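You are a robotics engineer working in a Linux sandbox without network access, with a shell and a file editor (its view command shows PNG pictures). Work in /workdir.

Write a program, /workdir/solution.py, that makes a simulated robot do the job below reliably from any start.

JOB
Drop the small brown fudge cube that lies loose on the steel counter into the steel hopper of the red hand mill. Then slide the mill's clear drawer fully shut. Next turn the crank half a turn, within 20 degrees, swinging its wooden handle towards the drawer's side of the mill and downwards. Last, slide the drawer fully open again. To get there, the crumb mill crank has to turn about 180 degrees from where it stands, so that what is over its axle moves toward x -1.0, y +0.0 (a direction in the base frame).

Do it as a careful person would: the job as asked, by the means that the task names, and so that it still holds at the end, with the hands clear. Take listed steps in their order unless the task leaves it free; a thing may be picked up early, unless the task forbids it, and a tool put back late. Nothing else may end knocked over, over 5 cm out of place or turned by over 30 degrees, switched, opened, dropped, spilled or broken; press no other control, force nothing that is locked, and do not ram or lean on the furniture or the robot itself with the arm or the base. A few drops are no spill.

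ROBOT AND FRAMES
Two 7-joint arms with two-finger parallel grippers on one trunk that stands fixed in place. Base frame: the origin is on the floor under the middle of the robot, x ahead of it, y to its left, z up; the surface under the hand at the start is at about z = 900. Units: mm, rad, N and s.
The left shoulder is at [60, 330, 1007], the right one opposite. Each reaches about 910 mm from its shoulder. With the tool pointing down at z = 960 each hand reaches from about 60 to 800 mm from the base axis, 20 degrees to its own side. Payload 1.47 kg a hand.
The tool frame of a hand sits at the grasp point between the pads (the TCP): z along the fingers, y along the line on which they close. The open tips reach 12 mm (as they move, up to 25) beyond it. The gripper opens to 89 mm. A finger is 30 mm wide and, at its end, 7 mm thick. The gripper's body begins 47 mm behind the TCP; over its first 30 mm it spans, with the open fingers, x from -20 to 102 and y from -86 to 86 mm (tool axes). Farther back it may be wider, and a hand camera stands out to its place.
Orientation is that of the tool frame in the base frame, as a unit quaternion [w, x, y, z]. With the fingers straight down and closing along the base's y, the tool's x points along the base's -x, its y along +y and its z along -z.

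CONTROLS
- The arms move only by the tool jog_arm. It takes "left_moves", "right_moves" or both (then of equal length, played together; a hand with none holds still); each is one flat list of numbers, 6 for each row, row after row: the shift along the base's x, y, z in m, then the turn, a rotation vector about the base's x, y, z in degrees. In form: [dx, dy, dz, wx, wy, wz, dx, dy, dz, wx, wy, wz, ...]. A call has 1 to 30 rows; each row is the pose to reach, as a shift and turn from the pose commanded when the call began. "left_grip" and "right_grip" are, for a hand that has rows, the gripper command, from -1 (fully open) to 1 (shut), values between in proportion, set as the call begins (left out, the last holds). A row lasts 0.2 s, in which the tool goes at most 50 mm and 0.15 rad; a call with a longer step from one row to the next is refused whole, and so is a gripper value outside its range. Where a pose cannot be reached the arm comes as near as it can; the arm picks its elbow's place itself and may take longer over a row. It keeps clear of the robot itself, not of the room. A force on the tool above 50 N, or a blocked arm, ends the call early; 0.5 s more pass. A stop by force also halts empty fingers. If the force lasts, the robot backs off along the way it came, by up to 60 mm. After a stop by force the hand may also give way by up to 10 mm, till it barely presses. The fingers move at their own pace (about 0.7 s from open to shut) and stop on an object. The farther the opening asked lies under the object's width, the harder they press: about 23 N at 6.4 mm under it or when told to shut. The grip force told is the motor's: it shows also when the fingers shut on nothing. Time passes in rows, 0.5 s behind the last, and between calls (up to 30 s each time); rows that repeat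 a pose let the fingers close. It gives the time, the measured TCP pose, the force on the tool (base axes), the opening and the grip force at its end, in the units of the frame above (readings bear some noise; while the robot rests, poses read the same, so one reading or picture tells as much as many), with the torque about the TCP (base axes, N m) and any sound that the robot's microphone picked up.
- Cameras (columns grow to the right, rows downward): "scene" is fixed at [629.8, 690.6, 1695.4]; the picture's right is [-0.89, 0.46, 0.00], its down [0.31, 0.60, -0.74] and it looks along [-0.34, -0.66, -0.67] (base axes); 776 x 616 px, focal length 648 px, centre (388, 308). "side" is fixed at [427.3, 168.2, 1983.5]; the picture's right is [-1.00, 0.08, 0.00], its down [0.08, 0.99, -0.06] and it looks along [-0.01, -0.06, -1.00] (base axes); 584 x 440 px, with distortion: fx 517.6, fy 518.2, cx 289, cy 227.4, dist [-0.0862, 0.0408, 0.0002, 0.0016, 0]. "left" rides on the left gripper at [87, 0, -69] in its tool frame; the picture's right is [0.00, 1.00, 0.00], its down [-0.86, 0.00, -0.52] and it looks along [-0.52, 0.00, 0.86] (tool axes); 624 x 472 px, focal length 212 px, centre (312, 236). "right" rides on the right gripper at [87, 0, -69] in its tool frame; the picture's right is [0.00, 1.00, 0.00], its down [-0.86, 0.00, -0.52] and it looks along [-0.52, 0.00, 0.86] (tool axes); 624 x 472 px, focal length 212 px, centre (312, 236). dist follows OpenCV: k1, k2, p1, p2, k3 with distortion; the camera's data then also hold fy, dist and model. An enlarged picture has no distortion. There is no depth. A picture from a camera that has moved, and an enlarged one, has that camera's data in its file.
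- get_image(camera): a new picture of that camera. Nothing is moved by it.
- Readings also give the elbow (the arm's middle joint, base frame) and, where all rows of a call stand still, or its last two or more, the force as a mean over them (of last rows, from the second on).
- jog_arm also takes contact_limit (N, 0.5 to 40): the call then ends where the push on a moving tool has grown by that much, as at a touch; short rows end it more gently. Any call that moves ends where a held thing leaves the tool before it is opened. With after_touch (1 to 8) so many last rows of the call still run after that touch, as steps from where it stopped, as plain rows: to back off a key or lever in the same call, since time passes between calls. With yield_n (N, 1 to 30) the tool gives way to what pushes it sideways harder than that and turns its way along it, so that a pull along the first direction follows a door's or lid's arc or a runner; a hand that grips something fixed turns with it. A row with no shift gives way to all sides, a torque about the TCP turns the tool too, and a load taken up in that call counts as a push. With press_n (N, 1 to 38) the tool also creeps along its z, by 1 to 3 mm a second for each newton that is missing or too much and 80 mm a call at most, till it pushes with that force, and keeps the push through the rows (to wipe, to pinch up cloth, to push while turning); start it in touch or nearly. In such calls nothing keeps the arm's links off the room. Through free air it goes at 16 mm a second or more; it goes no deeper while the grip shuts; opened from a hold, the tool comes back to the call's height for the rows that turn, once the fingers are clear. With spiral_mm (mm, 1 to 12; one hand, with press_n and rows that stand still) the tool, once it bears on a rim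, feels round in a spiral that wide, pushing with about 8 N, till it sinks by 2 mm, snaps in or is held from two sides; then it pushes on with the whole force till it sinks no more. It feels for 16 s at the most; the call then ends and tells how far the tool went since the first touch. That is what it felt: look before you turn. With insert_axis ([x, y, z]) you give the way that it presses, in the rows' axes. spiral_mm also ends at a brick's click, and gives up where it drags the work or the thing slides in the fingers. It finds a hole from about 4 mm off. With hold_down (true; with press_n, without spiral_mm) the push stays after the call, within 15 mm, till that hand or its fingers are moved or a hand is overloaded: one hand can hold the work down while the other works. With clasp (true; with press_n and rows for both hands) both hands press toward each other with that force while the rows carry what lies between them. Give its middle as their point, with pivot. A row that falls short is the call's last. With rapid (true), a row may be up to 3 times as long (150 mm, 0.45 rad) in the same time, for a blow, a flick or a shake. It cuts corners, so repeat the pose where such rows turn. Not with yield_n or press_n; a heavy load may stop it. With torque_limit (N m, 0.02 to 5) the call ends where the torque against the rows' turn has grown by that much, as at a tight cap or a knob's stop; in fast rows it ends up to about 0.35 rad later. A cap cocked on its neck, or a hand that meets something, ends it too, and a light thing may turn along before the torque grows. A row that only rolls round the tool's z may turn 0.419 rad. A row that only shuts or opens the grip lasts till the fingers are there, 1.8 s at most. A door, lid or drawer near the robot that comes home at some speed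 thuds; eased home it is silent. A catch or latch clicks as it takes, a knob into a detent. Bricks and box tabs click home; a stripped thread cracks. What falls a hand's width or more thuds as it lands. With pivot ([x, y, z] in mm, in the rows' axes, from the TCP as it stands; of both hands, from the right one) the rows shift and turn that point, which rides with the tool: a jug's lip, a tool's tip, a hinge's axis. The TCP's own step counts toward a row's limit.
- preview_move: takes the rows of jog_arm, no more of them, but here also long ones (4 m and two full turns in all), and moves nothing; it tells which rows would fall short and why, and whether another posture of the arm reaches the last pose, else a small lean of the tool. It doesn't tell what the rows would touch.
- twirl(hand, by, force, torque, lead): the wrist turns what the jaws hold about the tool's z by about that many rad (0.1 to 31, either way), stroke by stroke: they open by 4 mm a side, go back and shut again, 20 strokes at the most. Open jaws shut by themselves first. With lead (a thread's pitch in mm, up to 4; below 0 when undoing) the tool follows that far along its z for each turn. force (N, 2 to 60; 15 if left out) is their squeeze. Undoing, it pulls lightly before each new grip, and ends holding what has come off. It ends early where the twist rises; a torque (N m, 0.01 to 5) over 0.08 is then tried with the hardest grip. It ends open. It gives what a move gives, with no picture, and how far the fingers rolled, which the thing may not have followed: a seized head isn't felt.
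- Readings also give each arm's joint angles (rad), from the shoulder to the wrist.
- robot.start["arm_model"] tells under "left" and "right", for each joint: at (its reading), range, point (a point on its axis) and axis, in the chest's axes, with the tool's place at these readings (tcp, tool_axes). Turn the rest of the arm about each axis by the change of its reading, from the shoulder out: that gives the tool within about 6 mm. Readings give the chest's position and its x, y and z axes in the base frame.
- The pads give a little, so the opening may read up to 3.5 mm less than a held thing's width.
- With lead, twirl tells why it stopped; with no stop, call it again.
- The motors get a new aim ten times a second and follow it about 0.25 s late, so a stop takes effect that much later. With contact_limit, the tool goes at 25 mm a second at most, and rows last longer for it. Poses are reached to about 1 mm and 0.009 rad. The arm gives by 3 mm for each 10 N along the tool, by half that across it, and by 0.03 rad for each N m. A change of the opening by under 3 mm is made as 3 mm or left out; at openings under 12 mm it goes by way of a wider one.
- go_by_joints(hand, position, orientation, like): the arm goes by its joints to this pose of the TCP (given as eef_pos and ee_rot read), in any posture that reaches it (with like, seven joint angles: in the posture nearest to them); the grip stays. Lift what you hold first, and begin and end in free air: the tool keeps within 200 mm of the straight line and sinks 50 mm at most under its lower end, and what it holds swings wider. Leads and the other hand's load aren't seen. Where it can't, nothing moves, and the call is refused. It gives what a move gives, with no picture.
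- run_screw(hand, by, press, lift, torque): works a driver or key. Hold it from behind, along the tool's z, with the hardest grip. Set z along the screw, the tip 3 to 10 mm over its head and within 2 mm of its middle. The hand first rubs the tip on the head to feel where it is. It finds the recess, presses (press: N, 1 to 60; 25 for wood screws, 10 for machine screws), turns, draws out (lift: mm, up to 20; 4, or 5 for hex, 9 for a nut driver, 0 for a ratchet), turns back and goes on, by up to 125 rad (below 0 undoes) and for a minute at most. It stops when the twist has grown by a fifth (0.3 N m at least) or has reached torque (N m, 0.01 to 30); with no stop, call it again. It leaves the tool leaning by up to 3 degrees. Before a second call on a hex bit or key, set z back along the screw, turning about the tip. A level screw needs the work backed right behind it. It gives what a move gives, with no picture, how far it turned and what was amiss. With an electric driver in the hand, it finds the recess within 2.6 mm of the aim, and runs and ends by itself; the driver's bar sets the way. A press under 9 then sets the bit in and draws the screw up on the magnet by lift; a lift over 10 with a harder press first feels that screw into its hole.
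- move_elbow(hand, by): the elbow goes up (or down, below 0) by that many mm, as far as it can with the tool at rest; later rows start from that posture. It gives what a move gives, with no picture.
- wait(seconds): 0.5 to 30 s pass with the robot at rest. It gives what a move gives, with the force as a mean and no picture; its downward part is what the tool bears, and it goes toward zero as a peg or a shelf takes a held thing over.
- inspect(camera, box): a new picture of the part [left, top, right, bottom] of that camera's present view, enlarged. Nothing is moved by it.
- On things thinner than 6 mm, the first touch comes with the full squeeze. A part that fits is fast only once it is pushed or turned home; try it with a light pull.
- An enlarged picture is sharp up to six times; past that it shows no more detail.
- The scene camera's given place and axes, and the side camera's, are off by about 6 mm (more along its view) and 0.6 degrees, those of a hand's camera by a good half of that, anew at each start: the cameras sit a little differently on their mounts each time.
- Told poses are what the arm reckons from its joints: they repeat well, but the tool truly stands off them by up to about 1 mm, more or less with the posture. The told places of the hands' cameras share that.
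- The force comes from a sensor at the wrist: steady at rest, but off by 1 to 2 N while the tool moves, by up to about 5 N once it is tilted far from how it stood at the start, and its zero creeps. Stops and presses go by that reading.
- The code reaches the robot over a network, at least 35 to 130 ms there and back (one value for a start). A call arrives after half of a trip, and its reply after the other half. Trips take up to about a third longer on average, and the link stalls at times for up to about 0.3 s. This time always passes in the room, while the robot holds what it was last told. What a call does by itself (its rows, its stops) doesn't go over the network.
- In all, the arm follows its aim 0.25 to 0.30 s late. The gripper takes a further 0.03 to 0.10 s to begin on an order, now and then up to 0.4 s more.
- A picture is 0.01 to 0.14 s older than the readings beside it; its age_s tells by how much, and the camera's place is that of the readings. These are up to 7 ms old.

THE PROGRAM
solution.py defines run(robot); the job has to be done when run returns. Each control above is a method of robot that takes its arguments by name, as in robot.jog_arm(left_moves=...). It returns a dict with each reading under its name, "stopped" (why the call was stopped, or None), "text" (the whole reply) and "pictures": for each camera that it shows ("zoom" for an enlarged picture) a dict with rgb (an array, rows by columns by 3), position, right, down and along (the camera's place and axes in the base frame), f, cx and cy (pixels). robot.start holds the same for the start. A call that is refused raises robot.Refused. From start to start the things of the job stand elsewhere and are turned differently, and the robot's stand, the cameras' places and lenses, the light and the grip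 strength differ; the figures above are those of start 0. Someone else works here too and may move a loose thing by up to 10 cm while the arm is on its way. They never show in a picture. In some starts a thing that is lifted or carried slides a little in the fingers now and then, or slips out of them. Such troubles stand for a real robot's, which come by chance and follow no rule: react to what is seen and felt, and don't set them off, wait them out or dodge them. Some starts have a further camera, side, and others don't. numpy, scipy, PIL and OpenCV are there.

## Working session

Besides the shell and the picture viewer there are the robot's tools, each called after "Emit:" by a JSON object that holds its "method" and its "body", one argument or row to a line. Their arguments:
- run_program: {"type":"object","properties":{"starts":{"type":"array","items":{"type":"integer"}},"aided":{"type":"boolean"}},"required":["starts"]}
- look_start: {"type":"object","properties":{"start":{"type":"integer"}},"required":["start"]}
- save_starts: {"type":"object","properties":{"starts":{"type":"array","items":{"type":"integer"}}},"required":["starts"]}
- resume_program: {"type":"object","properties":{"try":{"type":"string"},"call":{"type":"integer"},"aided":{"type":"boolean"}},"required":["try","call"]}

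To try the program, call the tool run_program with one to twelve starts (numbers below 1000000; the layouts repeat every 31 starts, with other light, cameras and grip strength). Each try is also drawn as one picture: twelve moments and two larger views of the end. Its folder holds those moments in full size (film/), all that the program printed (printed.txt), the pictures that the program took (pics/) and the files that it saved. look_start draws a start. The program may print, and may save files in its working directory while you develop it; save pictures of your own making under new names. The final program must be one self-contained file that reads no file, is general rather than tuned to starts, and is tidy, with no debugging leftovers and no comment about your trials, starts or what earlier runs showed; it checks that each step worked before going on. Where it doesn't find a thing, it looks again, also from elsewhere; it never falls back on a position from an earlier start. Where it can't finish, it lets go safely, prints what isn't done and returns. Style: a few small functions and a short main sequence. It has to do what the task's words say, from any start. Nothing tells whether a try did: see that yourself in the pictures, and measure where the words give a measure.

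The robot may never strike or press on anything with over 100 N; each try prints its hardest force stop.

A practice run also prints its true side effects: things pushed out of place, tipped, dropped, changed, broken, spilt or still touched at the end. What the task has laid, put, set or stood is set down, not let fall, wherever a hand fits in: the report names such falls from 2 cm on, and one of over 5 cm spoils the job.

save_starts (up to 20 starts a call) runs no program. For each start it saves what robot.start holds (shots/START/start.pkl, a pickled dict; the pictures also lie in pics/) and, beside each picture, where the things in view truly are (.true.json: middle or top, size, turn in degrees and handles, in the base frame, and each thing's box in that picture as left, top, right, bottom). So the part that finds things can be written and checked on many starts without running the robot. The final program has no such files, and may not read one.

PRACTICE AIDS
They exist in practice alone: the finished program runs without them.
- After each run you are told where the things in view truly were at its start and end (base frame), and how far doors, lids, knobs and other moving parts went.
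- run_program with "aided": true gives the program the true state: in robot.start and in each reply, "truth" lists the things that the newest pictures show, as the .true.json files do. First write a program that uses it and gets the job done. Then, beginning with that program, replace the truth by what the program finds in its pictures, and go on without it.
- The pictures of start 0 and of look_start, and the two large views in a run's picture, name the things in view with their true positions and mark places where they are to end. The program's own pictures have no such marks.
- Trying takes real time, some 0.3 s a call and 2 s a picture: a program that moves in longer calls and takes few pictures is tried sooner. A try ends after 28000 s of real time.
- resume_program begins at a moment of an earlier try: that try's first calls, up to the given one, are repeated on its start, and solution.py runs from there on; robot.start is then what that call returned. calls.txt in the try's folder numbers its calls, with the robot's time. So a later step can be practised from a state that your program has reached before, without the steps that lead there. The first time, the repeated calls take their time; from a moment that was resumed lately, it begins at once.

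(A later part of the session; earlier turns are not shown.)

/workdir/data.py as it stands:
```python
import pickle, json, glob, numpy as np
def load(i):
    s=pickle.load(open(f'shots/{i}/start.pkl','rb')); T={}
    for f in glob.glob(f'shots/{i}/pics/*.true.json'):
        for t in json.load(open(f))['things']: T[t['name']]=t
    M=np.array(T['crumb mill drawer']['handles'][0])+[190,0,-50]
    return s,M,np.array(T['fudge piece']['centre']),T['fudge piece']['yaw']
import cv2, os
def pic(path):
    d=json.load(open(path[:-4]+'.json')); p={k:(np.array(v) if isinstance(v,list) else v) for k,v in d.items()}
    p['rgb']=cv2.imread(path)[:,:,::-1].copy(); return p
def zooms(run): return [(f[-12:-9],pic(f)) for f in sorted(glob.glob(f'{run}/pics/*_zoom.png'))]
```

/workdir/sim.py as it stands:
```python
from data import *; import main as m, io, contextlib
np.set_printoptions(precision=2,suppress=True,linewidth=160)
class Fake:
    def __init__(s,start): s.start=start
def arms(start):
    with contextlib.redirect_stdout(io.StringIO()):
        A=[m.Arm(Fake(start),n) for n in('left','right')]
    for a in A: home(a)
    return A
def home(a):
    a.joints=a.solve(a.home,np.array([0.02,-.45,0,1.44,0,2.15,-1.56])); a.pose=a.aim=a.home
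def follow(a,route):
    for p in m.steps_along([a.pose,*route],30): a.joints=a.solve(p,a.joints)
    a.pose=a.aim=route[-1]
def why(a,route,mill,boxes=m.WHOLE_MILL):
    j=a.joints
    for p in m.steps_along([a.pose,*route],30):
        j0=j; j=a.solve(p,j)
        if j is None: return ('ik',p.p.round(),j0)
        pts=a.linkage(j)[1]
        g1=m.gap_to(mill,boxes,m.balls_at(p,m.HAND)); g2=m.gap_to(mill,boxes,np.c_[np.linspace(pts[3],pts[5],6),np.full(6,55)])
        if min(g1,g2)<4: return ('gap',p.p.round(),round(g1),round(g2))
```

```bash
cd /workdir && sed -n 1,430p main.py
```

```text
"""Drop the fudge cube into the hand mill, shut the drawer, crank half a turn, open the drawer.

Lengths are in mm and angles in degrees, but for joint angles (rad). The mill's frame stands on
the counter under the hopper, with the drawer on its -x side and the crank on its -y side.
"""
from collections import namedtuple
from itertools import cycle, product

import cv2
import numpy as np
from scipy.ndimage import map_coordinates
from scipy.optimize import minimize
from scipy.spatial.transform import Rotation

def dev(*a): print(*a, file=open("log.txt", "a"))  # DEV
X, Y, Z = np.eye(3)
COUNTER = 900.0
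TRAVEL_HEIGHT = COUNTER + 290
HOVER = 85
HOME_JOINTS = [0, -0.4, 0, 1.4, 0, 2.2, -1.57]
TRIES = 12

# The mill, in its own frame. Boxes are (lowest corner, highest corner).
BODY = [((-80, -80, 0), (80, 80, 10)), ((-70, -73, 0), (70, 73, 162)),
        ((-58, -62, 160), (-50, 62, 235)), ((50, -62, 160), (58, 62, 235)),
        ((-58, -62, 160), (58, -54, 235)), ((-58, 54, 160), (58, 62, 235))]
DRAWER = [((-197, -60, 0), (-70, 60, 78))]
CRANK = [((-12, -170, 115), (12, -73, 212))]
WHOLE_MILL = BODY + DRAWER + CRANK
SCREWS = np.array([(-68.5, y, z) for z in (146.5, 101.5) for y in (-61, 61)])
RED_POINTS = np.array(list(product((-55, 0, 55), (-58, 0, 58), (20, 60, 100, 140))), float)
HOPPER_FLOOR = 165
BAR_SHUT, BAR_OPEN, BAR_HEIGHT = -100, -190, 50
AXLE_HEIGHT, CRANK_RADIUS, HANDLE_RADIUS, HANDLE_SPAN = 130, 70, 11, (-167, -103)
CUBE_SIZES = ((22, 22, 16), (22, 16, 22))

# The hand, in the tool frame. Balls are (x, y, z, radius), with the fingers PICK_OPENING apart.
PICK_OPENING, HOOK_OPENING, FINGER_REACH = 38, 25, 24
WRIST_SETBACK, WRIST_REACH = 247, 715
CAMERA_PLACE = np.array([87, 0, -69])
VIEW_AHEAD = [132, 0, 492, 272]
FINGERS = np.array([(x, s * y, z, r) for s in (-1, 1) for x, y, z, r in (
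    (-12, 23, 20, 4), (12, 23, 20, 4), (0, 26, 9, 9), (-7, 29, -18, 10), (7, 29, -18, 10))], float)
HAND = np.array([(x, s * y, z, r) for s in (-1, 1) for x, y, z, r in (
    (0, 45, -35, 9), (0, 60, -47, 9), (-12, 40, -56, 11), (12, 40, -56, 11), (0, 26, -74, 27),
    (0, 19, -108, 34), (0, 5, -150, 44), (0, 0, -195, 45), (0, 0, -250, 50),
    (-45, 7, -90, 16), (-45, 7, -110, 16), (60, 0, -103, 12), (94, 0, -78, 24))], float)
OPEN_HAND = np.vstack([FINGERS, HAND])
SHUT_HAND = np.vstack([FINGERS - np.sign(FINGERS) * [0, PICK_OPENING / 2, 0, 0], HAND])

# The forearm as balls: (from the wrist along the fifth joint's axis, along the sixth's, radius).
FOREARM = np.array([(0, 0, 56), (0, -55, 50), (-60, -55, 48), (-120, -30, 50), (-190, 0, 56), (-260, 0, 56)], float)

Cube = namedtuple("Cube", "match place yaw size")


class Setback(Exception):
    """A step did not go as it should; it may be tried again."""


# ---------------------------------------------------------------- geometry

def turn(axis, degrees):
    return Rotation.from_rotvec(np.radians(degrees) * np.asarray(axis, float))


def fingers_down(yaw):
    """The tool pointing down; at yaw 0 its camera is on the -x side, at -90 on the +y side."""
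    return turn(Z, yaw) * turn(Y, 180)


class Pose(namedtuple("Pose", "p r")):
    """A place and an orientation, in the base frame unless it is put into another with *."""

    def at(self, points):
        return self.p + np.asarray(points, float) @ self.r.as_matrix().T

    def local(self, points):
        return (points - self.p) @ self.r.as_matrix()

    def shifted(self, shift):
        return Pose(self.p + shift, self.r)

    def back(self, distance):
        return Pose(self.at([0, 0, -distance]), self.r)

    def raised(self):
        return Pose(np.r_[self.p[:2], max(self.p[2], TRAVEL_HEIGHT)], self.r)

    def __mul__(self, other):
        return Pose(self.at(other.p), self.r * other.r)


def holding(point, place, r):
    """The tool pose of orientation r that has this point of the tool frame at that place."""
    return Pose(np.asarray(place, float) - r.apply(point), r)


def steps_along(poses, step):
    """Evenly spaced poses on the straight lines from the first pose through the others."""
    steps = []
    for a, b in zip(poses, poses[1:]):
        shift, twist = b.p - a.p, (b.r * a.r.inv()).as_rotvec()
        count = int(max(np.linalg.norm(shift) / step, np.linalg.norm(twist) / 0.13)) + 1
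        steps += [Pose(a.p + shift * k, Rotation.from_rotvec(twist * k) * a.r)
                  for k in np.arange(1, count + 1) / count]
    return steps


def balls_at(pose, balls):
    return np.c_[pose.at(balls[:, :3]), balls[:, 3]]


def gap_to(mill, boxes, balls):
    """The least distance between these balls and these boxes of the mill."""
    low, high = np.array(boxes, float).transpose(1, 0, 2)
    centres = mill.local(balls[:, :3])[:, None]
    outside = np.linalg.norm(centres - np.clip(centres, low, high), axis=2)
    return (outside - balls[:, 3:]).min()


def gap_along(mill, hand, first, last):
    """The least distance between the mill and a hand that goes straight from one pose to the other."""
    balls = balls_at(first, hand)
    shifts = np.linspace(0, np.r_[last.p - first.p, 0], 9)
    return gap_to(mill, WHOLE_MILL, np.vstack(balls + shifts[:, None]))


# ---------------------------------------------------------------- pictures

def project(pic, points):
    """Column and row of points in a picture; far outside it for points behind the camera."""
    rays = points - pic["position"]
    depth = np.maximum(rays @ pic["along"], 1.0)
    return np.stack([pic["cx"] - 0.5 + pic["f"] * (rays @ pic["right"]) / depth,
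                     pic["cy"] - 0.5 + pic["f"] * (rays @ pic["down"]) / depth], axis=-1)


def on_level(pic, pixel, height):
    """The point at this height that a pixel shows."""
    ray = (pic["along"] * pic["f"] + pic["right"] * (pixel[0] + 0.5 - pic["cx"])
           + pic["down"] * (pixel[1] + 0.5 - pic["cy"]))
    return pic["position"] + ray * (height - pic["position"][2]) / min(ray[2], -1e-6)


def sample(pic, image, points):
    return map_coordinates(image, np.moveaxis(project(pic, points)[..., ::-1], -1, 0), order=1)


def hsv(pic):
    """Hue (-180 to 180), saturation and brightness, with the greys' colour cast taken out."""
    rgb = cv2.GaussianBlur(pic["rgb"].astype(np.float32) / 255, (0, 0), 0.7)
    top, bottom = rgb.max(axis=2), rgb.min(axis=2)
    greys = rgb[(top - bottom < 0.2 * top) & (top > 0.3) & (top < 0.9)]
    if len(greys):
        cast = np.median(greys, axis=0)
        rgb *= cast.mean() / cast
    hue, saturation, value = cv2.split(cv2.cvtColor(rgb, cv2.COLOR_RGB2HSV))
    return (hue + 180) % 360 - 180, saturation, value


def redness(pic):
    hue, saturation, value = hsv(pic)
    return saturation * (abs(hue + 2) < 14) * (value > 0.15)


def brown(pic, least_saturation):
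    hue, saturation, value = hsv(pic)
    return ((hue > 11) & (hue < 46) & (saturation > least_saturation) & (value > 0.1)).astype("uint8")


def outline_match(pic, mask, corners):
    """The mask's share inside the outline of a convex solid, less its share just outside."""
    hull = cv2.convexHull(project(pic, corners).astype(np.float32))[:, 0]
    middle = hull.mean(axis=0)
    side = int(min(1.5 * np.ptp(hull, axis=0).max(), 600)) + 3
    patch = cv2.getRectSubPix(mask * 255, (side, side), tuple(middle)) / 255
    inner, outer = (cv2.fillConvexPoly(np.zeros((side, side), "uint8"),
                                       np.int32(16 * ((hull - middle) * k + (side - 1) / 2)), 1, shift=4) > 0
                    for k in (0.95, 1.45))
    ring = outer & ~inner
    return patch[inner].mean() - patch[ring].sum() / max(ring.sum(), 1)


def red_votes(pics, places):
    """For each place, how much of a mill standing there would look red in the pictures."""
    points = places[:, None] + RED_POINTS
    return sum(sample(pic, np.float32(redness(pic) > 0.4), points).mean(axis=1) for pic in pics)


def mill_roughly(pics):
    places = np.array(list(product(range(250, 950, 10), range(-600, 600, 10), [COUNTER])))
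    votes = red_votes(pics, places)
    return Pose(places[votes > votes.max() - 0.05].mean(axis=0), turn(Z, 0)) if votes.max() > 0.4 else None


def mill_by_screws(pic):
    """The mill's pose from the four bare screws in its red front, or None."""
    red = cv2.GaussianBlur(np.minimum(redness(pic), 0.5), (0, 0), 1.5)
    rings = np.array([turn(X, angle).apply(radius * Z) for radius in (2, 6) for angle in range(0, 360, 45)])

    def contrast(x_y_z_yaw):
        """How much redder than each screw's head the paint is on each side of it."""
        points = Pose(x_y_z_yaw[:3], turn(Z, x_y_z_yaw[3])).at(SCREWS[:, None] + rings)
        heads, paint = np.split(sample(pic, red, points), 2, axis=1)
        return paint - heads.mean(axis=1, keepdims=True)

    _, _, stats, centres = cv2.connectedComponentsWithStats(np.uint8(red < 0.25), connectivity=4)
    holes = [on_level(pic, centre, COUNTER + SCREWS[0, 2]) for centre in centres[stats[:, cv2.CC_STAT_AREA] < 400]]
    fits = []
    for a, b in product(holes, repeat=2):
        yaw = np.degrees(np.arctan2(a[0] - b[0], b[1] - a[1]))
        if abs(yaw) < 45 and abs(np.linalg.norm(b - a) - 2 * SCREWS[1, 1]) < 8:
            first = np.r_[a - turn(Z, yaw).apply(SCREWS[0]), yaw]
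            fit = minimize(lambda v: -contrast(v).mean(), first, method="Nelder-Mead",
                           options={"initial_simplex": first + np.eye(5, 4), "xatol": 0.05}).x
            fits.append((np.sort(contrast(fit))[:, :5].mean(axis=1).min(), *fit))
    dev("mill", np.round(sorted(fits)[::-1][:1], 2).tolist())  # DEV
    match, x, y, z, yaw = max(fits, default=np.zeros(5))
    return Pose(np.array([x, y, COUNTER]), turn(Z, yaw)) if match > 0.15 and abs(z - COUNTER) < 20 else None


def cube_corners(place, yaw, size):
    return place + turn(Z, yaw).apply(np.array(list(product((-0.5, 0.5), repeat=3))) * size)


def brown_blobs(pic, height):
    """The brown mask, and where its blobs of about the cube's area would lie at this height."""
    mask = cv2.morphologyEx(brown(pic, 0.36), cv2.MORPH_CLOSE, np.ones((3, 3), "uint8"))
    _, _, stats, centres = cv2.connectedComponentsWithStats(mask)
    blobs = []
    for area, centre in zip(stats[1:, cv2.CC_STAT_AREA], centres[1:]):
        place = on_level(pic, centre, height)
        outline = cv2.convexHull(project(pic, cube_corners(place, 20, CUBE_SIZES[0])).astype(np.float32))
        if area > 15 and 0.3 < area / (cv2.contourArea(outline) + 1) < 1.8:
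            blobs.append(centre)
    return mask, blobs


def cubes_in(pic, mill):
    """What could be the cube on the counter in this picture, the best match first."""
    mask, blobs = brown_blobs(pic, COUNTER + 8)
    cubes = []
    for centre in blobs:
        fits = []
        for size in CUBE_SIZES:
            place = on_level(pic, centre, COUNTER + size[2] / 2)
            if np.linalg.norm(place - mill.p) < 700 and abs(mill.local(place)[:2]).max() > 80:
                fits += [Cube(outline_match(pic, mask, cube_corners(place, yaw, size)), place, yaw, size)
                         for yaw in range(0, 90 if size[0] == size[1] else 180, 4)]
        cubes += sorted(fits, key=lambda cube: -cube.match)[:1]
    dev("cubes", [(round(float(c.match), 2), c.place.round().tolist(), c.yaw, c.size[1]) for c in sorted(cubes, key=lambda c: -c.match)[:3]])  # DEV
    return sorted((cube for cube in cubes if cube.match > 0.5), key=lambda cube: -cube.match)


def cube_in_hopper(pic, mill):
    """Whether a good part of the cube's area, in square mm, is brown on the hopper's floor."""
    floor = mill.at(list(product(range(-38, 39), range(-42, 43), [HOPPER_FLOOR + 8])))
    dev("hopper", sample(pic, brown(pic, 0.36), floor).sum())  # DEV
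    return sample(pic, brown(pic, 0.36), floor).sum() > 220


def on_crank_circle(angle, y, radius=CRANK_RADIUS):
    return AXLE_HEIGHT * Z + y * Y + turn(-Y, angle).apply(radius * Z)


def crank_angle(pic, mill):
    """How far the wooden handle stands from the top, towards the drawer's side, or None."""
    mask = brown(pic, 0.2)
    rim = np.array([turn(Y, a).apply(HANDLE_RADIUS * Z) for a in range(0, 360, 30)])
    match, angle = max((outline_match(pic, mask, mill.at(np.vstack(
        [on_crank_circle(angle, y) + rim for y in HANDLE_SPAN]))), angle) for angle in range(-90, 270, 2))
    dev("crank", round(match, 2), angle)  # DEV
    return angle if match > 0.35 else None


def rooms_around(pic, mill, cube):
    """Two functions that tell how far points are, seen from above, from solid things and from any edge.

    An edge may be just a shadow or a stain; dark things and what sticks out of them count as solid.
    What is dark in front of the open drawer is the floor, beyond the counter's edge.
    """
    half = 160
    offsets = np.stack(np.meshgrid(*[np.arange(-half, half + 1.0)] * 2, [-cube.size[2] / 2], indexing="ij"), -1)
    grid, away = cube.place + offsets[:, :, 0], np.linalg.norm(offsets[:, :, 0, :2], axis=2)
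    value, red = (sample(pic, image, grid) for image in (hsv(pic)[2], redness(pic)))
    value = cv2.GaussianBlur(cv2.morphologyEx(value, cv2.MORPH_OPEN, np.ones((7, 7))), (0, 0), 1.5)
    bare = np.median(value[(away > 24) & (away < 45)])
    unknown = (away > 24) & (cv2.dilate(red, np.ones((13, 13))) < 0.4)
    dark = (value < 0.5 * bare) & (mill.local(grid)[:, :, 0] > BAR_OPEN)
    edges = np.hypot(*np.gradient(value)) > 0.035 * bare

    def distances(things):
        return cv2.distanceTransform(np.uint8(~(things & unknown)), cv2.DIST_L2, 5)

    def lookup(room):
        return lambda points: map_coordinates(room, (points - cube.place)[:, :2].T + half, order=1, mode="nearest")

    return lookup(distances(dark | edges & (distances(dark) < 35))), lookup(distances(edges))


# ---------------------------------------------------------------- one arm

class Arm:
    """One arm: its readings, its moves, and a model of its joints to check routes beforehand."""

    def __init__(self, robot, name):
        self.robot, self.name = robot, name
        self.side = 1 if name == "left" else -1
        model, chest = robot.start["arm_model"][name], np.array(robot.start["chest position"])
        self.model_angles, self.ranges = np.array(model["at"]), np.array(model["range"])
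        self.points, self.axes = model["point"] + chest, np.array(model["axis"])
        self.model_tool = Pose(model["tcp"] + chest, Rotation.from_matrix(np.transpose(model["tool_axes"])))
        self.home = Pose(np.array([300, 330 * self.side, 1300.0]), fingers_down(90 * self.side))
        self.read(robot.start)

    def read(self, reply):
        self.joints = np.array(reply[f"{self.name}_joint angles"])
        self.width, self.squeeze = reply[f"{self.name}_gripper_width"], reply[f"{self.name}_gripper_force"]
        self.pose = self.aim = Pose(np.array(reply[f"{self.name}_eef_pos"]),
                                    Rotation.from_quat(np.roll(reply[f"{self.name}_ee_rot"], -1)))
        dev("  ", self.name[0], reply["t"], self.pose.p, "F", reply[f"{self.name}_ft_force"], "w", self.width, self.squeeze, "q", self.joints.round(2), (reply["stopped"] or "")[:90])  # DEV

    def look(self):
        return self.robot.inspect(camera=self.name, box=VIEW_AHEAD)["pictures"]["zoom"]

    def move(self, route, step=40, opening=None, touch=None):
        """Follow the route; with touch (N), only until so much push is felt. True if it got there."""
        options = {} if touch is None else {"contact_limit": touch}
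        if opening is not None:
            options[f"{self.name}_grip"] = float(np.clip(1 - opening / 44.5, -1, 1))
        steps = steps_along([self.aim, *route], step)
        for first in range(0, len(steps), 30):
            rows = steps[first:first + 30]
            options[f"{self.name}_moves"] = [float(v) for row in rows for v in np.r_[
                (row.p - self.aim.p) / 1000, (row.r * self.aim.r.inv()).as_rotvec(degrees=True)]]
            reply = self.robot.jog_arm(**options)
            self.read(reply)
            if reply["stopped"] or np.linalg.norm(self.pose.p - rows[-1].p) > 5:
                return False
            self.aim = rows[-1]
        return True

    def go(self, route, **options):
        if not self.move(route, **options):
            raise Setback(f"the {self.name} arm was stopped on its way")

    def grip(self, opening):
        """Set the opening and let the fingers get there, also where the call ends early."""
        if not self.move([self.aim] * 3, opening=opening):
            self.move([self.aim] * 3)

    def holds(self):
        return self.squeeze > 1.2 and self.width > 10

    def park(self):
        """Rise over everything and go home, elbow up and with room for the wrist to turn."""
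        if self.pose.p[2] < TRAVEL_HEIGHT - 10:
            upright = -self.pose.r.apply(Z)[2]
            self.move([self.aim.back((TRAVEL_HEIGHT - self.pose.p[2]) / max(upright, 0.5))])
        if np.linalg.norm(self.pose.p - self.home.p) > 10 or abs(self.joints[6] - HOME_JOINTS[6]) > 0.5:
            try:
                self.read(self.robot.go_by_joints(hand=self.name, position=self.home.p.tolist(), like=HOME_JOINTS,
                                                  orientation=np.roll(self.home.r.as_quat(), 1).tolist()))
            except self.robot.Refused:
                self.move([self.aim.raised(), self.home])

    def linkage(self, joints):
        """The tool's pose, and a point on each joint's axis with its direction."""
        turns = Rotation.from_rotvec(self.axes * (joints - self.model_angles)[:, None]).as_matrix()
        r, shift, points, axes = np.eye(3), np.zeros(3), [], []
        for joint_turn, point, axis in zip(turns, self.points, self.axes):
            points.append(r @ point + shift)
            axes.append(r @ axis)
            r, shift = r @ joint_turn, shift + r @ (point - joint_turn @ point)
        return Pose(shift, Rotation.from_matrix(r)) * self.model_tool, np.array(points), np.array(axes)

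    def solve(self, pose, joints):
        """Joint angles near the given ones that reach the pose with some to spare, or None."""
        for _ in range(12):
            tool, points, axes = self.linkage(joints)
            error = np.r_[(pose.p - tool.p) / 300, (pose.r * tool.r.inv()).as_rotvec()]
            if np.linalg.norm(error) < 0.003:
                spare = min((joints - self.ranges[:, 0]).min(), (self.ranges[:, 1] - joints).min())
                straight = joints[3] < 0.6 or joints[5] < 0.25
                return joints if spare > 0.15 and not straight else None
            jacobian = np.c_[np.cross(axes, tool.p - points) / 300, axes].T
            joints = joints + jacobian.T @ np.linalg.solve(jacobian @ jacobian.T + 1e-3 * np.eye(6), error)
        return None

    def can_follow(self, route, mill, boxes, hand):
        if any(np.linalg.norm(pose.back(WRIST_SETBACK).p - self.points[0]) > WRIST_REACH for pose in route):
            return False
        joints = self.joints
        for pose in steps_along([self.pose, *route], 30):
            joints = self.solve(pose, joints)
            if joints is None:
                return False
            _, points, axes = self.linkage(joints)
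            forearm = np.c_[points[5] + FOREARM[:, :2] @ axes[4:6], FOREARM[:, 2]]
            if gap_to(mill, boxes, np.vstack([balls_at(pose, hand), forearm])) < 3:
                return False
            if (pose.at(HAND[:, :3])[:, 2] - HAND[:, 3]).min() < COUNTER + 15:
                return False
        return True

    def choose(self, routes, mill, to_touch=False):
        """The first of the routes that is within reach and keeps clear of the mill, or None.

        With to_touch, the fingers and the mill's moving parts need not keep clear.
        """
        boxes, hand = (BODY, HAND) if to_touch else (WHOLE_MILL, OPEN_HAND)
        return next((route for route in routes if self.can_follow(route, mill, boxes, hand)), None)

    def leaning(self, place, lean, yaw):
        """Fingers down, leant towards the shoulder; yaw turns the camera from there inwards."""
        away = place - self.points[0]
        bearing = np.degrees(np.arctan2(away[1], away[0]))
        return turn(Z, bearing) * turn(-Y, lean) * fingers_down(yaw * self.side)


# ---------------------------------------------------------------- routes

def need(thing, lack):
    if thing is None:
        raise Setback(lack)
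    return thing


def top_views(arm, place, distance):
```

```bash
cd /workdir && sed -n 430,900p main.py
```

```text
def top_views(arm, place, distance):
    """Routes to poses from which the hand's camera looks down on a place."""
    for lean, yaw in product((0, 15, 30, 45), (90, 50, 130)):
        eye = place - distance * arm.leaning(place, lean / 3, yaw).apply(Z)
        r = arm.leaning(place, lean, yaw)
        yield [arm.pose.raised(), holding(CAMERA_PLACE - 25 * X, eye, r).raised()]


def front_views(arm, mill, eye):
    """Routes to poses with the hand's camera at this place of the mill's frame, looking ahead."""
    for lean in (30, 40, 20):
        yield [arm.pose.raised(), mill * holding(CAMERA_PLACE, eye, turn(-Y, lean) * fingers_down(-90))]


def grasp_pose(cube, yaw, tilt, roll):
    """Fingers astride the cube, their lowest corner just over the counter."""
    r = fingers_down(yaw) * turn(X, roll) * turn(Y, tilt)
    tips = r.apply([(x, y, FINGER_REACH) for x in (-15, 15) for y in (-26, 26)])
    pose = holding([-tilt / 4, 0, 17], cube.place, r)
    return Pose(np.r_[pose.p[:2], COUNTER + 2.5 - tips[:, 2].min()], r)


def alike(a, b):
    """Whether two grasps put the fingers in much the same places."""
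    across, along = np.sum(a.r.apply([Y, Z]) * b.r.apply([Y, Z]), axis=1)
    return np.linalg.norm(a.p - b.p) < 20 and abs(across) > 0.9 and along > 0.9


def ways_down(arm, mill, hand, goal):
    """Routes that end along the fingers at a low pose, coming from straight above or from nearer the robot."""
    hover = goal.back(HOVER)
    for nearer in (0, 150):
        high = hover.shifted(-nearer * X).raised()
        if gap_along(mill, hand, high, hover) > 14:
            yield [arm.pose.raised(), high, hover, goal]


def roominess(mill_gap, balls, rooms):
    """A score for the room round the hand, and how far its low parts keep from solid things."""
    lows = (balls[balls[:, 2] - balls[:, 3] < COUNTER + height] for height in (75, 58))
    solid_gap, edge_gap = ((room(low[:, :3]) - low[:, 3]).min() for room, low in zip(rooms, lows))
    return min(mill_gap, 14) + min(solid_gap, 15) + 0.4 * min(edge_gap, 10), solid_gap


def cheapest_first(rated):
    return [pose for _, pose in sorted(rated, key=lambda pair: pair[0])]


def pick_routes(arm, mill, cube, rooms, choosy):
    """Routes down to the cube, the most upright, square and roomy first.

    If choosy, none that takes it by its corners or comes close to a solid thing.
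    """
    skews, margin = ((0, -16, 16), 3) if choosy else ((0, -16, 16, -32, 32, 45), -np.inf)
    rated = []
    for yaw, skew, tilt, roll in product(range(0, 360, 90), skews, range(-30, 51, 10), range(-20, 21, 10)):
        if roll and abs(skew) + abs(roll) > 30:
            continue
        grasp = grasp_pose(cube, cube.yaw + yaw + skew, tilt, roll)
        gap = gap_along(mill, OPEN_HAND, grasp.back(HOVER), grasp)
        room, solid_gap = roominess(gap, balls_at(grasp, OPEN_HAND), rooms)
        if gap > 3 and solid_gap > margin:
            twist = (grasp.r * arm.home.r.inv()).magnitude()
            rated.append((0.3 * abs(tilt) + 0.7 * abs(roll) + skew ** 2 / 28 + twist - room, grasp))
    for grasp in cheapest_first(rated):
        yield from ways_down(arm, mill, OPEN_HAND, grasp)


def roomy_shifts(arm, mill, cube, rooms):
    """The few short shifts over the counter that give the cube the most room, best towards the shoulder."""
    def room_at(place):
        return min(gap_to(mill, WHOLE_MILL, np.c_[[place], 0]), 45, *(room([place])[0] for room in rooms))

    shifts = [turn(Z, bearing).apply(45 * X) for bearing in range(0, 360, 30)]
    return sorted(shifts, key=lambda shift: 0.1 * np.linalg.norm(cube.place + shift - arm.points[0]) - sum(
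        room_at(cube.place + part * shift) for part in (0.6, 1, 1.4)))[:5]


def drag_routes(arm, mill, cube, rooms):
    """Routes on which the shut fingertips come down in the open and reach in just over the cube's top."""
    leans = [(0, 0), *product(range(10, 51, 10), range(0, 360, 30))]
    for away, outward in product(roomy_shifts(arm, mill, cube, rooms), (0, 0.1)):
        rated = []
        for (lean, bearing), yaw in product(leans, range(0, 360, 15)):
            r = turn(Z, bearing) * turn(Y, lean) * fingers_down(yaw)
            lowest = np.sign(r.inv().apply(-Z).round(2)) * [15, 7, FINGER_REACH]
            touch = holding(lowest, cube.place + outward * away + cube.size[2] / 2 * Z, r)
            aside = touch.shifted(away)
            gap = min(gap_along(mill, SHUT_HAND, aside, end) for end in (touch, aside.back(HOVER)))
            if gap > 4:
                room, _ = roominess(gap, balls_at(touch, SHUT_HAND), rooms)
                rated.append((0.3 * lean - room, touch.shifted(8 * Z)))
        for over in cheapest_first(rated):
            yield from ([*route, over] for route in ways_down(arm, mill, SHUT_HAND, over.shifted(away)))


def carry_routes(arm, mill, side):
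    """Routes up beside the mill, away from the open drawer, and down into the hopper's mouth."""
    yaws = sorted(range(0, 271, 30),
                  key=lambda yaw: (arm.leaning(mill.p, 0, yaw) * arm.pose.r.inv()).magnitude())
    for lean, drop in ((0, 18), (15, 18), (15, 28), (22, 28), (30, 18), (30, 28), (40, 28), (35, 38), (50, 38)):
        for (x, y), yaw in product(((0, 160), (-90, 150), (-40, 220), (-170, 190)), yaws):
            r = arm.leaning(mill.p, lean, yaw)
            inside = holding([0, 0, 19], mill.at([0, 0, HOPPER_FLOOR + 8 + drop]), r)
            above = inside.shifted((58 - drop) * Z).back(40)
            yield [above.shifted(mill.r.apply([x, side * y, 0])), above, inside]


def reaches_hopper(arm, mill):
    return arm.choose(([arm.pose.raised(), *route[1:]] for route in carry_routes(arm, mill, 1)), mill)


def drawer_routes(arm, mill, entry, end, y, z):
    """Routes that set one fingertip down at x = entry and slide it along the runner to x = end."""
    for slant, lean in product((0, 15, -15, 25, -25), (40, 45, 35, 50)):
        r = turn(-Y, lean) * fingers_down(90 * arm.side) * turn(Y, slant)
        tip = [-slant / 3, -arm.side * HOOK_OPENING / 2, FINGER_REACH]
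        start, stop = (mill * holding(tip, [x, y, z], r) for x in (entry, end))
        yield [start.back(45), start, stop, stop.back(70)]


def crank_routes(mill, start, end):
    """Routes on which the shut fingertips follow the handle round its circle, pushing it."""
    lag = 15 * np.sign(end - start)
    angles = [*np.linspace(start - 2 * lag, end - 0.8 * lag, int(abs(end - start) / 6) + 4), end - 1.6 * lag]
    for lean, slant in ((10, 40), (20, 35), (30, 30), (35, 25)):
        r = turn(-Y, lean) * turn(X, slant) * fingers_down(-90)
        arc = [mill * holding([-10.5, 0, 19.6], on_crank_circle(angle, -140, CRANK_RADIUS + 3), r)
               for angle in angles]
        yield [arc[0].back(80), *arc, arc[-1].back(110)]


# ---------------------------------------------------------------- the job

def take_cube(arm, grasp):
    """Go down round the cube and close, a little further each time, until it is gently held."""
    arm.go([grasp], step=5, touch=5)
    slope = abs(grasp.r.apply(Y)[2])
    opening = 29 + 4 * slope
    arm.move([grasp.shifted(-7 * slope * Z)] * 3, step=0.5, opening=opening, touch=3)
    while arm.squeeze < 2.5:
        if arm.squeeze > 0.6:
            arm.grip(opening + 4)  # a small change of the opening has to go by way of a wider one
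            opening -= 0.9
        else:
            opening -= 3.05
        if opening < 11:
            raise Setback("the fingers missed the cube")
        arm.grip(opening)


def put_back(arm, grasp):
    """Set the held cube down where it was taken from."""
    hover = grasp.back(HOVER)
    if arm.pose.p[2] > hover.p[2] + 20:
        arm.move([arm.pose.raised(), hover.raised(), hover], step=25)
    arm.move([grasp], step=5, touch=4)
    arm.grip(PICK_OPENING)


def feel_stop(arm, expected, way):
    """Creep on until two touches in a row come at one place; give how far that is past the expected pose."""
    touches = []
    while len(touches) < 6 and not arm.move([expected.shifted(16 * way)], step=1, touch=4):
        touches.append((arm.pose.p - expected.p) @ way)
        dev("touch", round(touches[-1], 1))  # DEV
        arm.go([expected.shifted((touches[-1] - 5) * way)], step=0.8)
        if len(touches) > 1 and abs(touches[-1] - touches[-2]) < 2.5:
            return touches[-1]
    return np.inf


class Job:
    def __init__(self, robot):
        self.robot = robot
        self.left, self.right = Arm(robot, "left"), Arm(robot, "right")
        self.overview = [pic for pic in robot.start["pictures"].values() if "dist" not in pic]
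        self.mill = mill_roughly(self.overview)
        self.cube_places, self.tried_grasps = [], []
        self.crank_goal = None
        self.drawer_is_shut = False
        self.felt_offset = np.zeros(3)
        self.sidesteps = cycle((0, 7, -7))

    def park(self):
        self.left.park()
        self.right.park()

    def nearest_first(self, place):
        return sorted((self.left, self.right), key=lambda arm: np.linalg.norm(place - arm.points[0]))

    def assign(self, arms, routes_of, to_touch=False):
        """The first arm that can follow one of its routes, with that route, or None; the other arm is parked."""
        for arm in (self.left, self.right):
            if arm.joints[3] < 0.9:  # a nearly straight arm has too little play to begin a route
                arm.park()
        for arm in arms:
            route = arm.choose(routes_of(arm), self.mill, to_touch)
            if route:
                (self.right if arm is self.left else self.left).park()
                return arm, route
        return None

    def look_round(self, *cameras):
        return [self.robot.get_image(camera=name)["pictures"][name] for name in cameras]

    def view_from_front(self, eye):
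        """A close picture from this place of the mill's frame, or None."""
        route = self.mill and self.right.choose(front_views(self.right, self.mill, eye), self.mill)
        if route:
            self.right.go(route)
        return route and self.right.look()

    def view_from_above(self, place, distance):
        """The arm that now looks down on the place, or None."""
        choice = self.assign(self.nearest_first(place), lambda arm: top_views(arm, place, distance))
        if choice is None:
            return None
        arm, route = choice
        arm.go(route)
        return arm

    def locate_mill(self):
        """Find the mill afresh by its screws, corrected by what the touch on the shut drawer has told."""
        for eye in ((-280, 30, 300), (-290, 0, 370), (-250, 40, 340)):
            self.park()
            expected, pic = self.mill, self.view_from_front(eye)
            found = pic and mill_by_screws(pic)
            if found and np.linalg.norm(found.p - expected.p) < 40:
                self.mill = found.shifted(self.felt_offset)
                return
            self.mill = found or mill_roughly(self.look_round("scene", "left", "right")) or expected
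        raise Setback("the mill was not found")

    def hopper_is_fed(self):
        arm = self.view_from_above(self.mill.at([0, 0, HOPPER_FLOOR]), 195)
        return cube_in_hopper(need(arm, "the hopper is out of reach").look(), self.mill)

    def find_cube(self):
        """The cube as seen from above, with that picture: at the likely places first, then all round."""
        pics, self.overview = self.overview or self.look_round("scene", "left", "right"), None
        sightings = [cube for pic in pics for cube in cubes_in(pic, self.mill)]
        likely = sorted(sightings, key=lambda cube: -sum(
            other.match ** 4 for other in sightings if np.linalg.norm(other.place - cube.place) < 30))
        places = [cube.place for cube in likely[:3]] + [self.mill.at([x, y, 8]) for x, y in (
            (-60, 190), (120, 170), (-100, 420), (-150, -170), (100, -170))]
        for _ in range(10):
            if not places:
                break
            place = places.pop(0)
            arm = self.view_from_above(place, 350)
            if arm:
                pic = arm.look()
                for cube in cubes_in(pic, self.mill)[:1] or cubes_in(*self.look_round(arm.name), self.mill)[:1]:
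                    if np.linalg.norm(cube.place - place) > 45:
                        places.insert(0, cube.place)
                    elif cube.match > 0.77:
                        return cube, pic
        raise Setback("the cube was not found")

    def draw_aside(self, cube, rooms):
        """Draw the cube into the open with the fingertips lightly on its top."""
        arm, (top, high, hover, aside, over) = need(
            self.assign(self.nearest_first(cube.place), lambda arm: drag_routes(arm, self.mill, cube, rooms),
                        to_touch=True), "the cube is out of reach")
        dev("drag", arm.name, over.p.round(1), over.r.apply(Z).round(2), over.r.apply(X).round(2), (aside.p - over.p).round())  # DEV
        arm.go([top, high, hover], opening=0)
        arm.go([aside, over], step=5, touch=3)
        arm.move([over.shifted(-14 * Z)], step=0.8, touch=2)
        down = (arm.pose.p[2] - over.p[2] - 1.6) * Z
        arm.go([over.shifted(down), aside.shifted(down)], step=4, touch=8)
        arm.go([aside], step=4)
        arm.go([hover, high])

    def hover_over_cube(self):
        """Bring an arm that also reaches the hopper over the cube; give the arm and a grasp not yet tried.

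        Where there is no such grasp, or two have failed at this place, the cube is drawn aside instead.
        After several attempts, awkward grasps will do too.
        """
        cube, pic = self.find_cube()
        rooms = rooms_around(pic, self.mill, cube)
        self.cube_places.append(cube.place)
        visits = sum(np.linalg.norm(place - cube.place) < 15 for place in self.cube_places)
        choice = visits % 3 and self.assign(
            (arm for arm in self.nearest_first(cube.place) if reaches_hopper(arm, self.mill)),
            lambda arm: (route for route in pick_routes(arm, self.mill, cube, rooms, len(self.cube_places) < 6)
                         if not any(alike(route[-1], tried) for tried in self.tried_grasps)))
        if not choice:
            self.draw_aside(cube, rooms)
            raise Setback("the cube could not be taken where it lay, and was drawn aside")
        arm, (*approach, grasp) = choice
        self.tried_grasps.append(grasp)
        dev("grasp", arm.name, grasp.p.round(1), grasp.r.apply(Z).round(2), grasp.r.apply(X).round(2))  # DEV
        arm.go(approach, opening=PICK_OPENING)
        for seen in cubes_in(arm.look(), self.mill):
            shift = (seen.place - cube.place) * [1, 1, 0]
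            if np.linalg.norm(shift) < 20:
                grasp = grasp.shifted(shift) if seen.match > 0.7 else grasp
                need(arm.choose([[grasp]], self.mill, to_touch=True), "there is no clear way down to the cube")
                return arm, grasp
        raise Setback("the cube is no longer where it was")

    def feed_hopper(self):
        self.locate_mill()
        if self.tried_grasps and self.hopper_is_fed():
            return
        arm, grasp = self.hover_over_cube()
        routes = carry_routes(arm, self.mill, np.sign(self.mill.local(grasp.p)[1]))
        beside, above, inside = need(arm.choose(routes, self.mill), "there is no way into the hopper")
        dev("carry", inside.p.round(1), inside.r.apply(Z).round(2), inside.r.apply(X).round(2))  # DEV
        take_cube(arm, grasp)
        try:
            arm.go([grasp.back(HOVER), beside, above], step=25)
            arm.go([inside], step=5, touch=6)
        except (Setback, self.robot.Refused):
            if arm.holds():
                put_back(arm, grasp)
            raise
        arm.grip(arm.width + 8)
        arm.go([above])
        if not self.hopper_is_fed():
            raise Setback("the cube is not in the hopper")

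    def slide_drawer(self, entry, end, y, z, tolerance):
        """Slide the drawer to its stop with one fingertip; give the shift from end to where that was felt."""
        self.locate_mill()
        arm, (above, start, stop, _) = need(
            self.assign((self.right, self.left), lambda arm: drawer_routes(arm, self.mill, entry, end, y, z),
                        to_touch=True), "the drawer is out of reach")
        way = self.mill.r.apply(X) * np.sign(end - entry)
        arm.go([above], opening=HOOK_OPENING)
        arm.go([start], step=5, touch=5)
        arm.move([stop.shifted(-12 * way)], step=5, touch=6)
        miss = feel_stop(arm, stop, way)
        dev("drawer miss", round(miss, 1))  # DEV
        arm.go([arm.aim.back(70)], step=15)
        if abs(miss) > tolerance:
            raise Setback("the drawer did not meet its stop")
        return miss * way

    def shut_drawer(self):
        self.felt_offset += self.slide_drawer(BAR_OPEN - 24, BAR_SHUT - 10, 0, BAR_HEIGHT - 12, tolerance=12)
        self.drawer_is_shut = True

    def open_drawer(self):
        """Hook a finger behind the bar, a little to one side if that has failed before.

        The bar must be at a known place for that, so a drawer left part way is shut again first.
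        """
        if not self.drawer_is_shut:
            self.shut_drawer()
        self.drawer_is_shut = False
        self.slide_drawer(BAR_SHUT + 17, BAR_OPEN + 12, next(self.sidesteps), BAR_HEIGHT - 6, tolerance=6)

    def read_crank(self):
        for eye in ((-130, -120, 370), (-190, -130, 350)):
            pic = self.view_from_front(eye)
            angle = pic and crank_angle(pic, self.mill.shifted(-self.felt_offset))
            if angle is not None:
                return angle
        raise Setback("the crank's handle was not found")

    def turn_crank(self):
        self.locate_mill()
        arm, angle = self.right, self.read_crank()
        if self.crank_goal is None:
            self.crank_goal = angle + 180
        if abs(angle - self.crank_goal) > 10:
            above, behind, *arc, clear = need(
                arm.choose(crank_routes(self.mill, angle, self.crank_goal), self.mill, to_touch=True),
                "the crank is out of reach")
            arm.go([above], opening=0)
            arm.go([behind], step=5, touch=5)
            arm.go(arc, step=5, touch=12)
            arm.go([clear])
            if abs(self.read_crank() - self.crank_goal) > 10:
                raise Setback("the crank is not at half a turn")


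def succeeds(job, step):
    for _ in range(TRIES):
        try:
            step()
            return True
        except (Setback, job.robot.Refused) as trouble:
            print(f"{step.__name__}: {trouble}")
            dev(f"!! {step.__name__}: {trouble}")  # DEV
            job.park()
    return False


def run(robot):
    job = Job(robot)
    job.park()
    steps = [job.feed_hopper, job.shut_drawer, job.turn_crank, job.open_drawer]
    while steps and succeeds(job, steps[0]):
        steps.pop(0)
    job.park()
    print("Not done: " + ", ".join(step.__name__ for step in steps) if steps else "Done.")
```

```bash
cd /workdir && ls runs/041_start456/pics | head -40; cat t8.py; grep -n "drag right" runs/041_start456/log.txt | head -2; sed -n '/drag right/,/!!/p' runs/041_start456/log.txt | head -20
```

```text
000_left.json
000_left.png
000_right.json
000_right.png
000_scene.json
000_scene.png
000_side.json
000_side.png
005_zoom.json
005_zoom.png
010_zoom.json
010_zoom.png
024_zoom.json
024_zoom.png
025_scene.json
025_scene.png
026_left.json
026_left.png
027_right.json
027_right.png
032_zoom.json
032_zoom.png
047_zoom.json
047_zoom.png
048_scene.json
048_scene.png
049_left.json
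049_left.png
050_right.json
050_right.png
055_zoom.json
055_zoom.png
069_zoom.json
069_zoom.png
070_scene.json
070_scene.png
071_left.json
071_left.png
072_right.json
072_right.png
from data import *; import sys
run=sys.argv[1]; ids=sys.argv[2:]
ims=[cv2.imread(glob.glob(f'{run}/pics/{int(i):03d}_*.png')[0]) for i in ids]
ims=[cv2.resize(i,(624,472)) for i in ims]
while len(ims)%3: ims.append(np.zeros_like(ims[0]))
cv2.imwrite('v/a.png',np.vstack([np.hstack(ims[k:k+3]) for k in range(0,len(ims),3)]))
34:drag right [729.6  79.9 947.6] [ 0.    0.77 -0.64] [0.97 0.17 0.2 ] [  0. -45.   0.]
53:drag right [729.5  79.8 947.6] [ 0.    0.77 -0.64] [0.97 0.17 0.2 ] [  0. -45.   0.]
drag right [729.6  79.9 947.6] [ 0.    0.77 -0.64] [0.97 0.17 0.2 ] [  0. -45.   0.]
   r 73.4 [ 729.7  -29.7 1002.8] F [-0.2, 0.4, 1.7] w 0.0 19.5 q [ 0.11  0.85  0.17  0.96  0.78  1.24 -0.28] 
   r 80.4 [729.4  80.2 947.1] F [-0.3, 0.4, 1.7] w 0.0 20.2 q [ 0.28  1.07  0.18  0.74  0.74  1.11 -0.18] 
   r 84.1 [729.6  79.9 937.9] F [-0.6, 0.3, 2.9] w 0.0 20.1 q [ 0.28  1.07  0.19  0.76  0.74  1.1  -0.19] stopped in row 16 (right hand): the force on the tool changed by as much as was asked; the
   r 87.3 [729.2  36.6 937.5] F [-0.7, 2.4, 4.5] w 0.0 19.9 q [ 0.2   0.97  0.2   0.93  0.77  1.09 -0.29] 
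   r 88.5 [730.   34.8 946.7] F [-0.2, 0.5, 1.8] w 0.0 20.3 q [ 0.2   0.96  0.2   0.92  0.76  1.11 -0.27] 
   r 91.3 [ 579.2  -30.1 1190.5] F [-0.4, 0.5, 2.0] w 0.0 20.3 q [ 0.04  0.2   0.22  1.43  0.82  1.33 -0.13] 
!! feed_hopper: the cube could not be taken where it lay, and was drawn aside
drag right [729.5  79.8 947.6] [ 0.    0.77 -0.64] [0.97 0.17 0.2 ] [  0. -45.   0.]
   r 122.9 [ 729.3  -29.6 1000.4] F [-0.6, 0.5, 1.3] w 0.0 20.3 q [ 0.11  0.85  0.17  0.95  0.78  1.25 -0.28] 
   r 129.3 [729.9  80.5 947.7] F [-0.4, 0.4, 1.9] w 0.0 20.5 q [ 0.29  1.07  0.18  0.73  0.74  1.12 -0.17] 
   r 133.0 [729.4  80.3 937.8] F [-0.4, 0.5, 2.7] w 0.0 20.2 q [ 0.28  1.08  0.18  0.75  0.74  1.1  -0.19] stopped in row 16 (right hand): the force on the tool changed by as much as was asked; the
   r 136.2 [729.6  35.5 937.5] F [-0.9, 2.2, 4.7] w 0.0 20.3 q [ 0.2   0.96  0.2   0.94  0.78  1.09 -0.29] 
   r 137.4 [729.2  34.7 947.3] F [-0.4, 0.5, 1.6] w 0.0 19.7 q [ 0.2   0.96  0.19  0.93  0.77  1.1  -0.27] 
   r 140.2 [ 579.6  -30.9 1190. ] F [-0.5, 0.5, 1.9] w 0.0 20.5 q [ 0.05  0.2   0.22  1.44  0.82  1.32 -0.13] 
!! feed_hopper: the cube could not be taken where it lay, and was drawn aside
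drag right [729.4  79.3 947.6] [ 0.    0.77 -0.64] [0.97 0.17 0.2 ] [  0. -45.   0.]
   r 169.2 [ 729.7  -30.6 1003.3] F [-0.2, 0.5, 1.8] w 0.0 19.8 q [ 0.11  0.85  0.16  0.95  0.78  1.25 -0.28] 
   r 176.2 [729.6  80.2 947.8] F [-0.3, 0.5, 1.9] w 0.0 20.4 q [ 0.29  1.07  0.18  0.73  0.74  1.12 -0.18] 
   r 180.0 [729.8  79.9 937.8] F [-0.4, 0.5, 3.0] w 0.0 19.7 q [ 0.28  1.08  0.18  0.75  0.75  1.11 -0.19] stopped in row 16 (right hand): the force on the tool changed by as much as was asked; the
```

```bash
cd /workdir && python t8.py runs/041_start456 10 32 55 && ls runs/041_start456 runs/041_start456/film; cat runs/041_start456/pics/032_zoom.json
```

```text
runs/041_start456:
calls.txt
film
film.png
log.txt
pics
printed.txt
solution.py

runs/041_start456/film:
00_0s.png
01_30s.png
02_54s.png
03_94s.png
04_129s.png
05_164s.png
06_211s.png
07_262s.png
08_332s.png
09_412s.png
10_489s.png
11_584s.png
{"position": [639.1, 76.9, 1254.2], "right": [-0.8066, 0.3119, -0.5021], "down": [0.0676, 0.8926, 0.4459], "along": [0.5872, 0.3256, -0.741], "f": 368.2, "cx": 312.0, "cy": 409.1, "age_s": 0.038}
```

View /workdir/v/a.png

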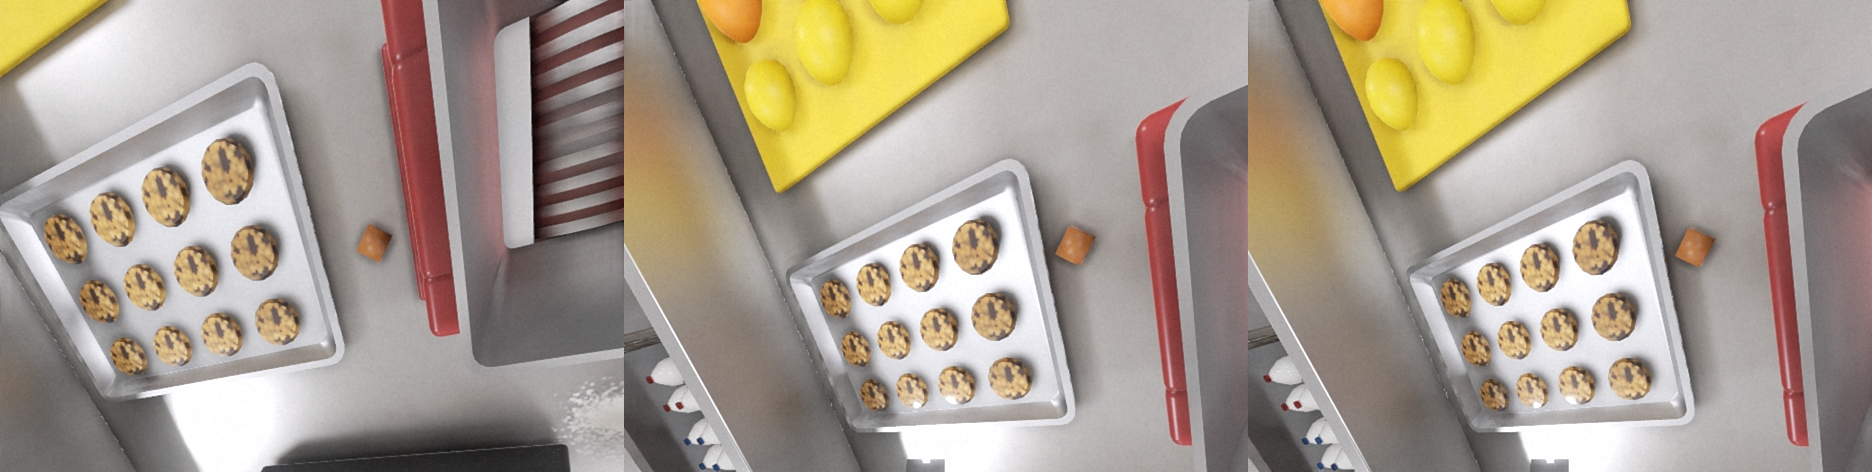

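```bash
cd /workdir && grep -n "drag right \[698" runs/041_start270/log.txt; sed -n '/drag right \[698/,/!!/p' runs/041_start270/log.txt | cut -c1-260; cat t27.py; cat runs/041_start270/printed.txt | tail -20
```

```text
52:drag right [698.   31.  949.2] [ 0.32  0.56 -0.77] [ 0.94 -0.31  0.17] [  0. -45.   0.]
drag right [698.   31.  949.2] [ 0.32  0.56 -0.77] [ 0.94 -0.31  0.17] [  0. -45.   0.]
   r 114.1 [ 670.   -61.3 1013.5] F [-0.2, -0.5, -0.4] w 0.0 22.6 q [0.13 0.32 0.22 1.72 0.65 0.66 0.15] 
   r 120.3 [698.1  29.2 949.3] F [0.0, 0.0, -0.4] w 0.0 22.6 q [0.29 0.59 0.21 1.53 0.57 0.52 0.27] 
   r 124.5 [700.8  27.  939.9] F [-0.4, -0.3, 0.3] w 0.0 22.8 q [0.28 0.61 0.22 1.53 0.58 0.49 0.24] 
   r 127.9 [693.6  -6.  939. ] F [0.2, 2.2, 6.0] w 0.0 22.7 q [0.2  0.55 0.25 1.62 0.63 0.51 0.15] 
!! feed_hopper: the right arm was stopped on its way
from sim import *; import sys
from collections import Counter
m.dev=lambda *a:None
d,n=sys.argv[1].split(':'); st=int(d.split('start')[1]); M=load(st%31)[1]
Z=zooms('runs/'+d); k=[i for i,(a,_) in enumerate(Z) if int(a)==int(n)][0]
mill=[m.mill_by_screws(P) for _,P in Z[:k] if P['along'][2]>-.95 and P['position'][0]<M[0]-200][-1]; print(mill.p, mill.r.as_rotvec(degrees=True))
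P=Z[k][1]; c=m.cubes_in(P,mill)[0]; print(c); rooms=m.rooms_around(P,mill,c); L,R=arms(load(0)[0]); L.pose=L.aim=L.home
print([s.round() for s in m.roomy_shifts(L,mill,c,rooms)])
C=Counter()
for rt in m.drag_routes(L,mill,c,rooms):
    ok=L.can_follow(rt,mill,m.BODY,m.HAND); C[tuple((rt[-2].p-rt[-1].p).round()[:2]),ok]+=1
    if ok and sum(v for (a,b),v in C.items() if b)<4: print(rt[-1].r.apply(m.Z),rt[-1].r.apply(m.X),(rt[-2].p-rt[-1].p).round())
print(C)
feed_hopper: the cube could not be taken where it lay, and was drawn aside
feed_hopper: the cube could not be taken where it lay, and was drawn aside
feed_hopper: the right arm was stopped on its way
feed_hopper: there is no way into the hopper
feed_hopper: the cube could not be taken where it lay, and was drawn aside
Done.
```

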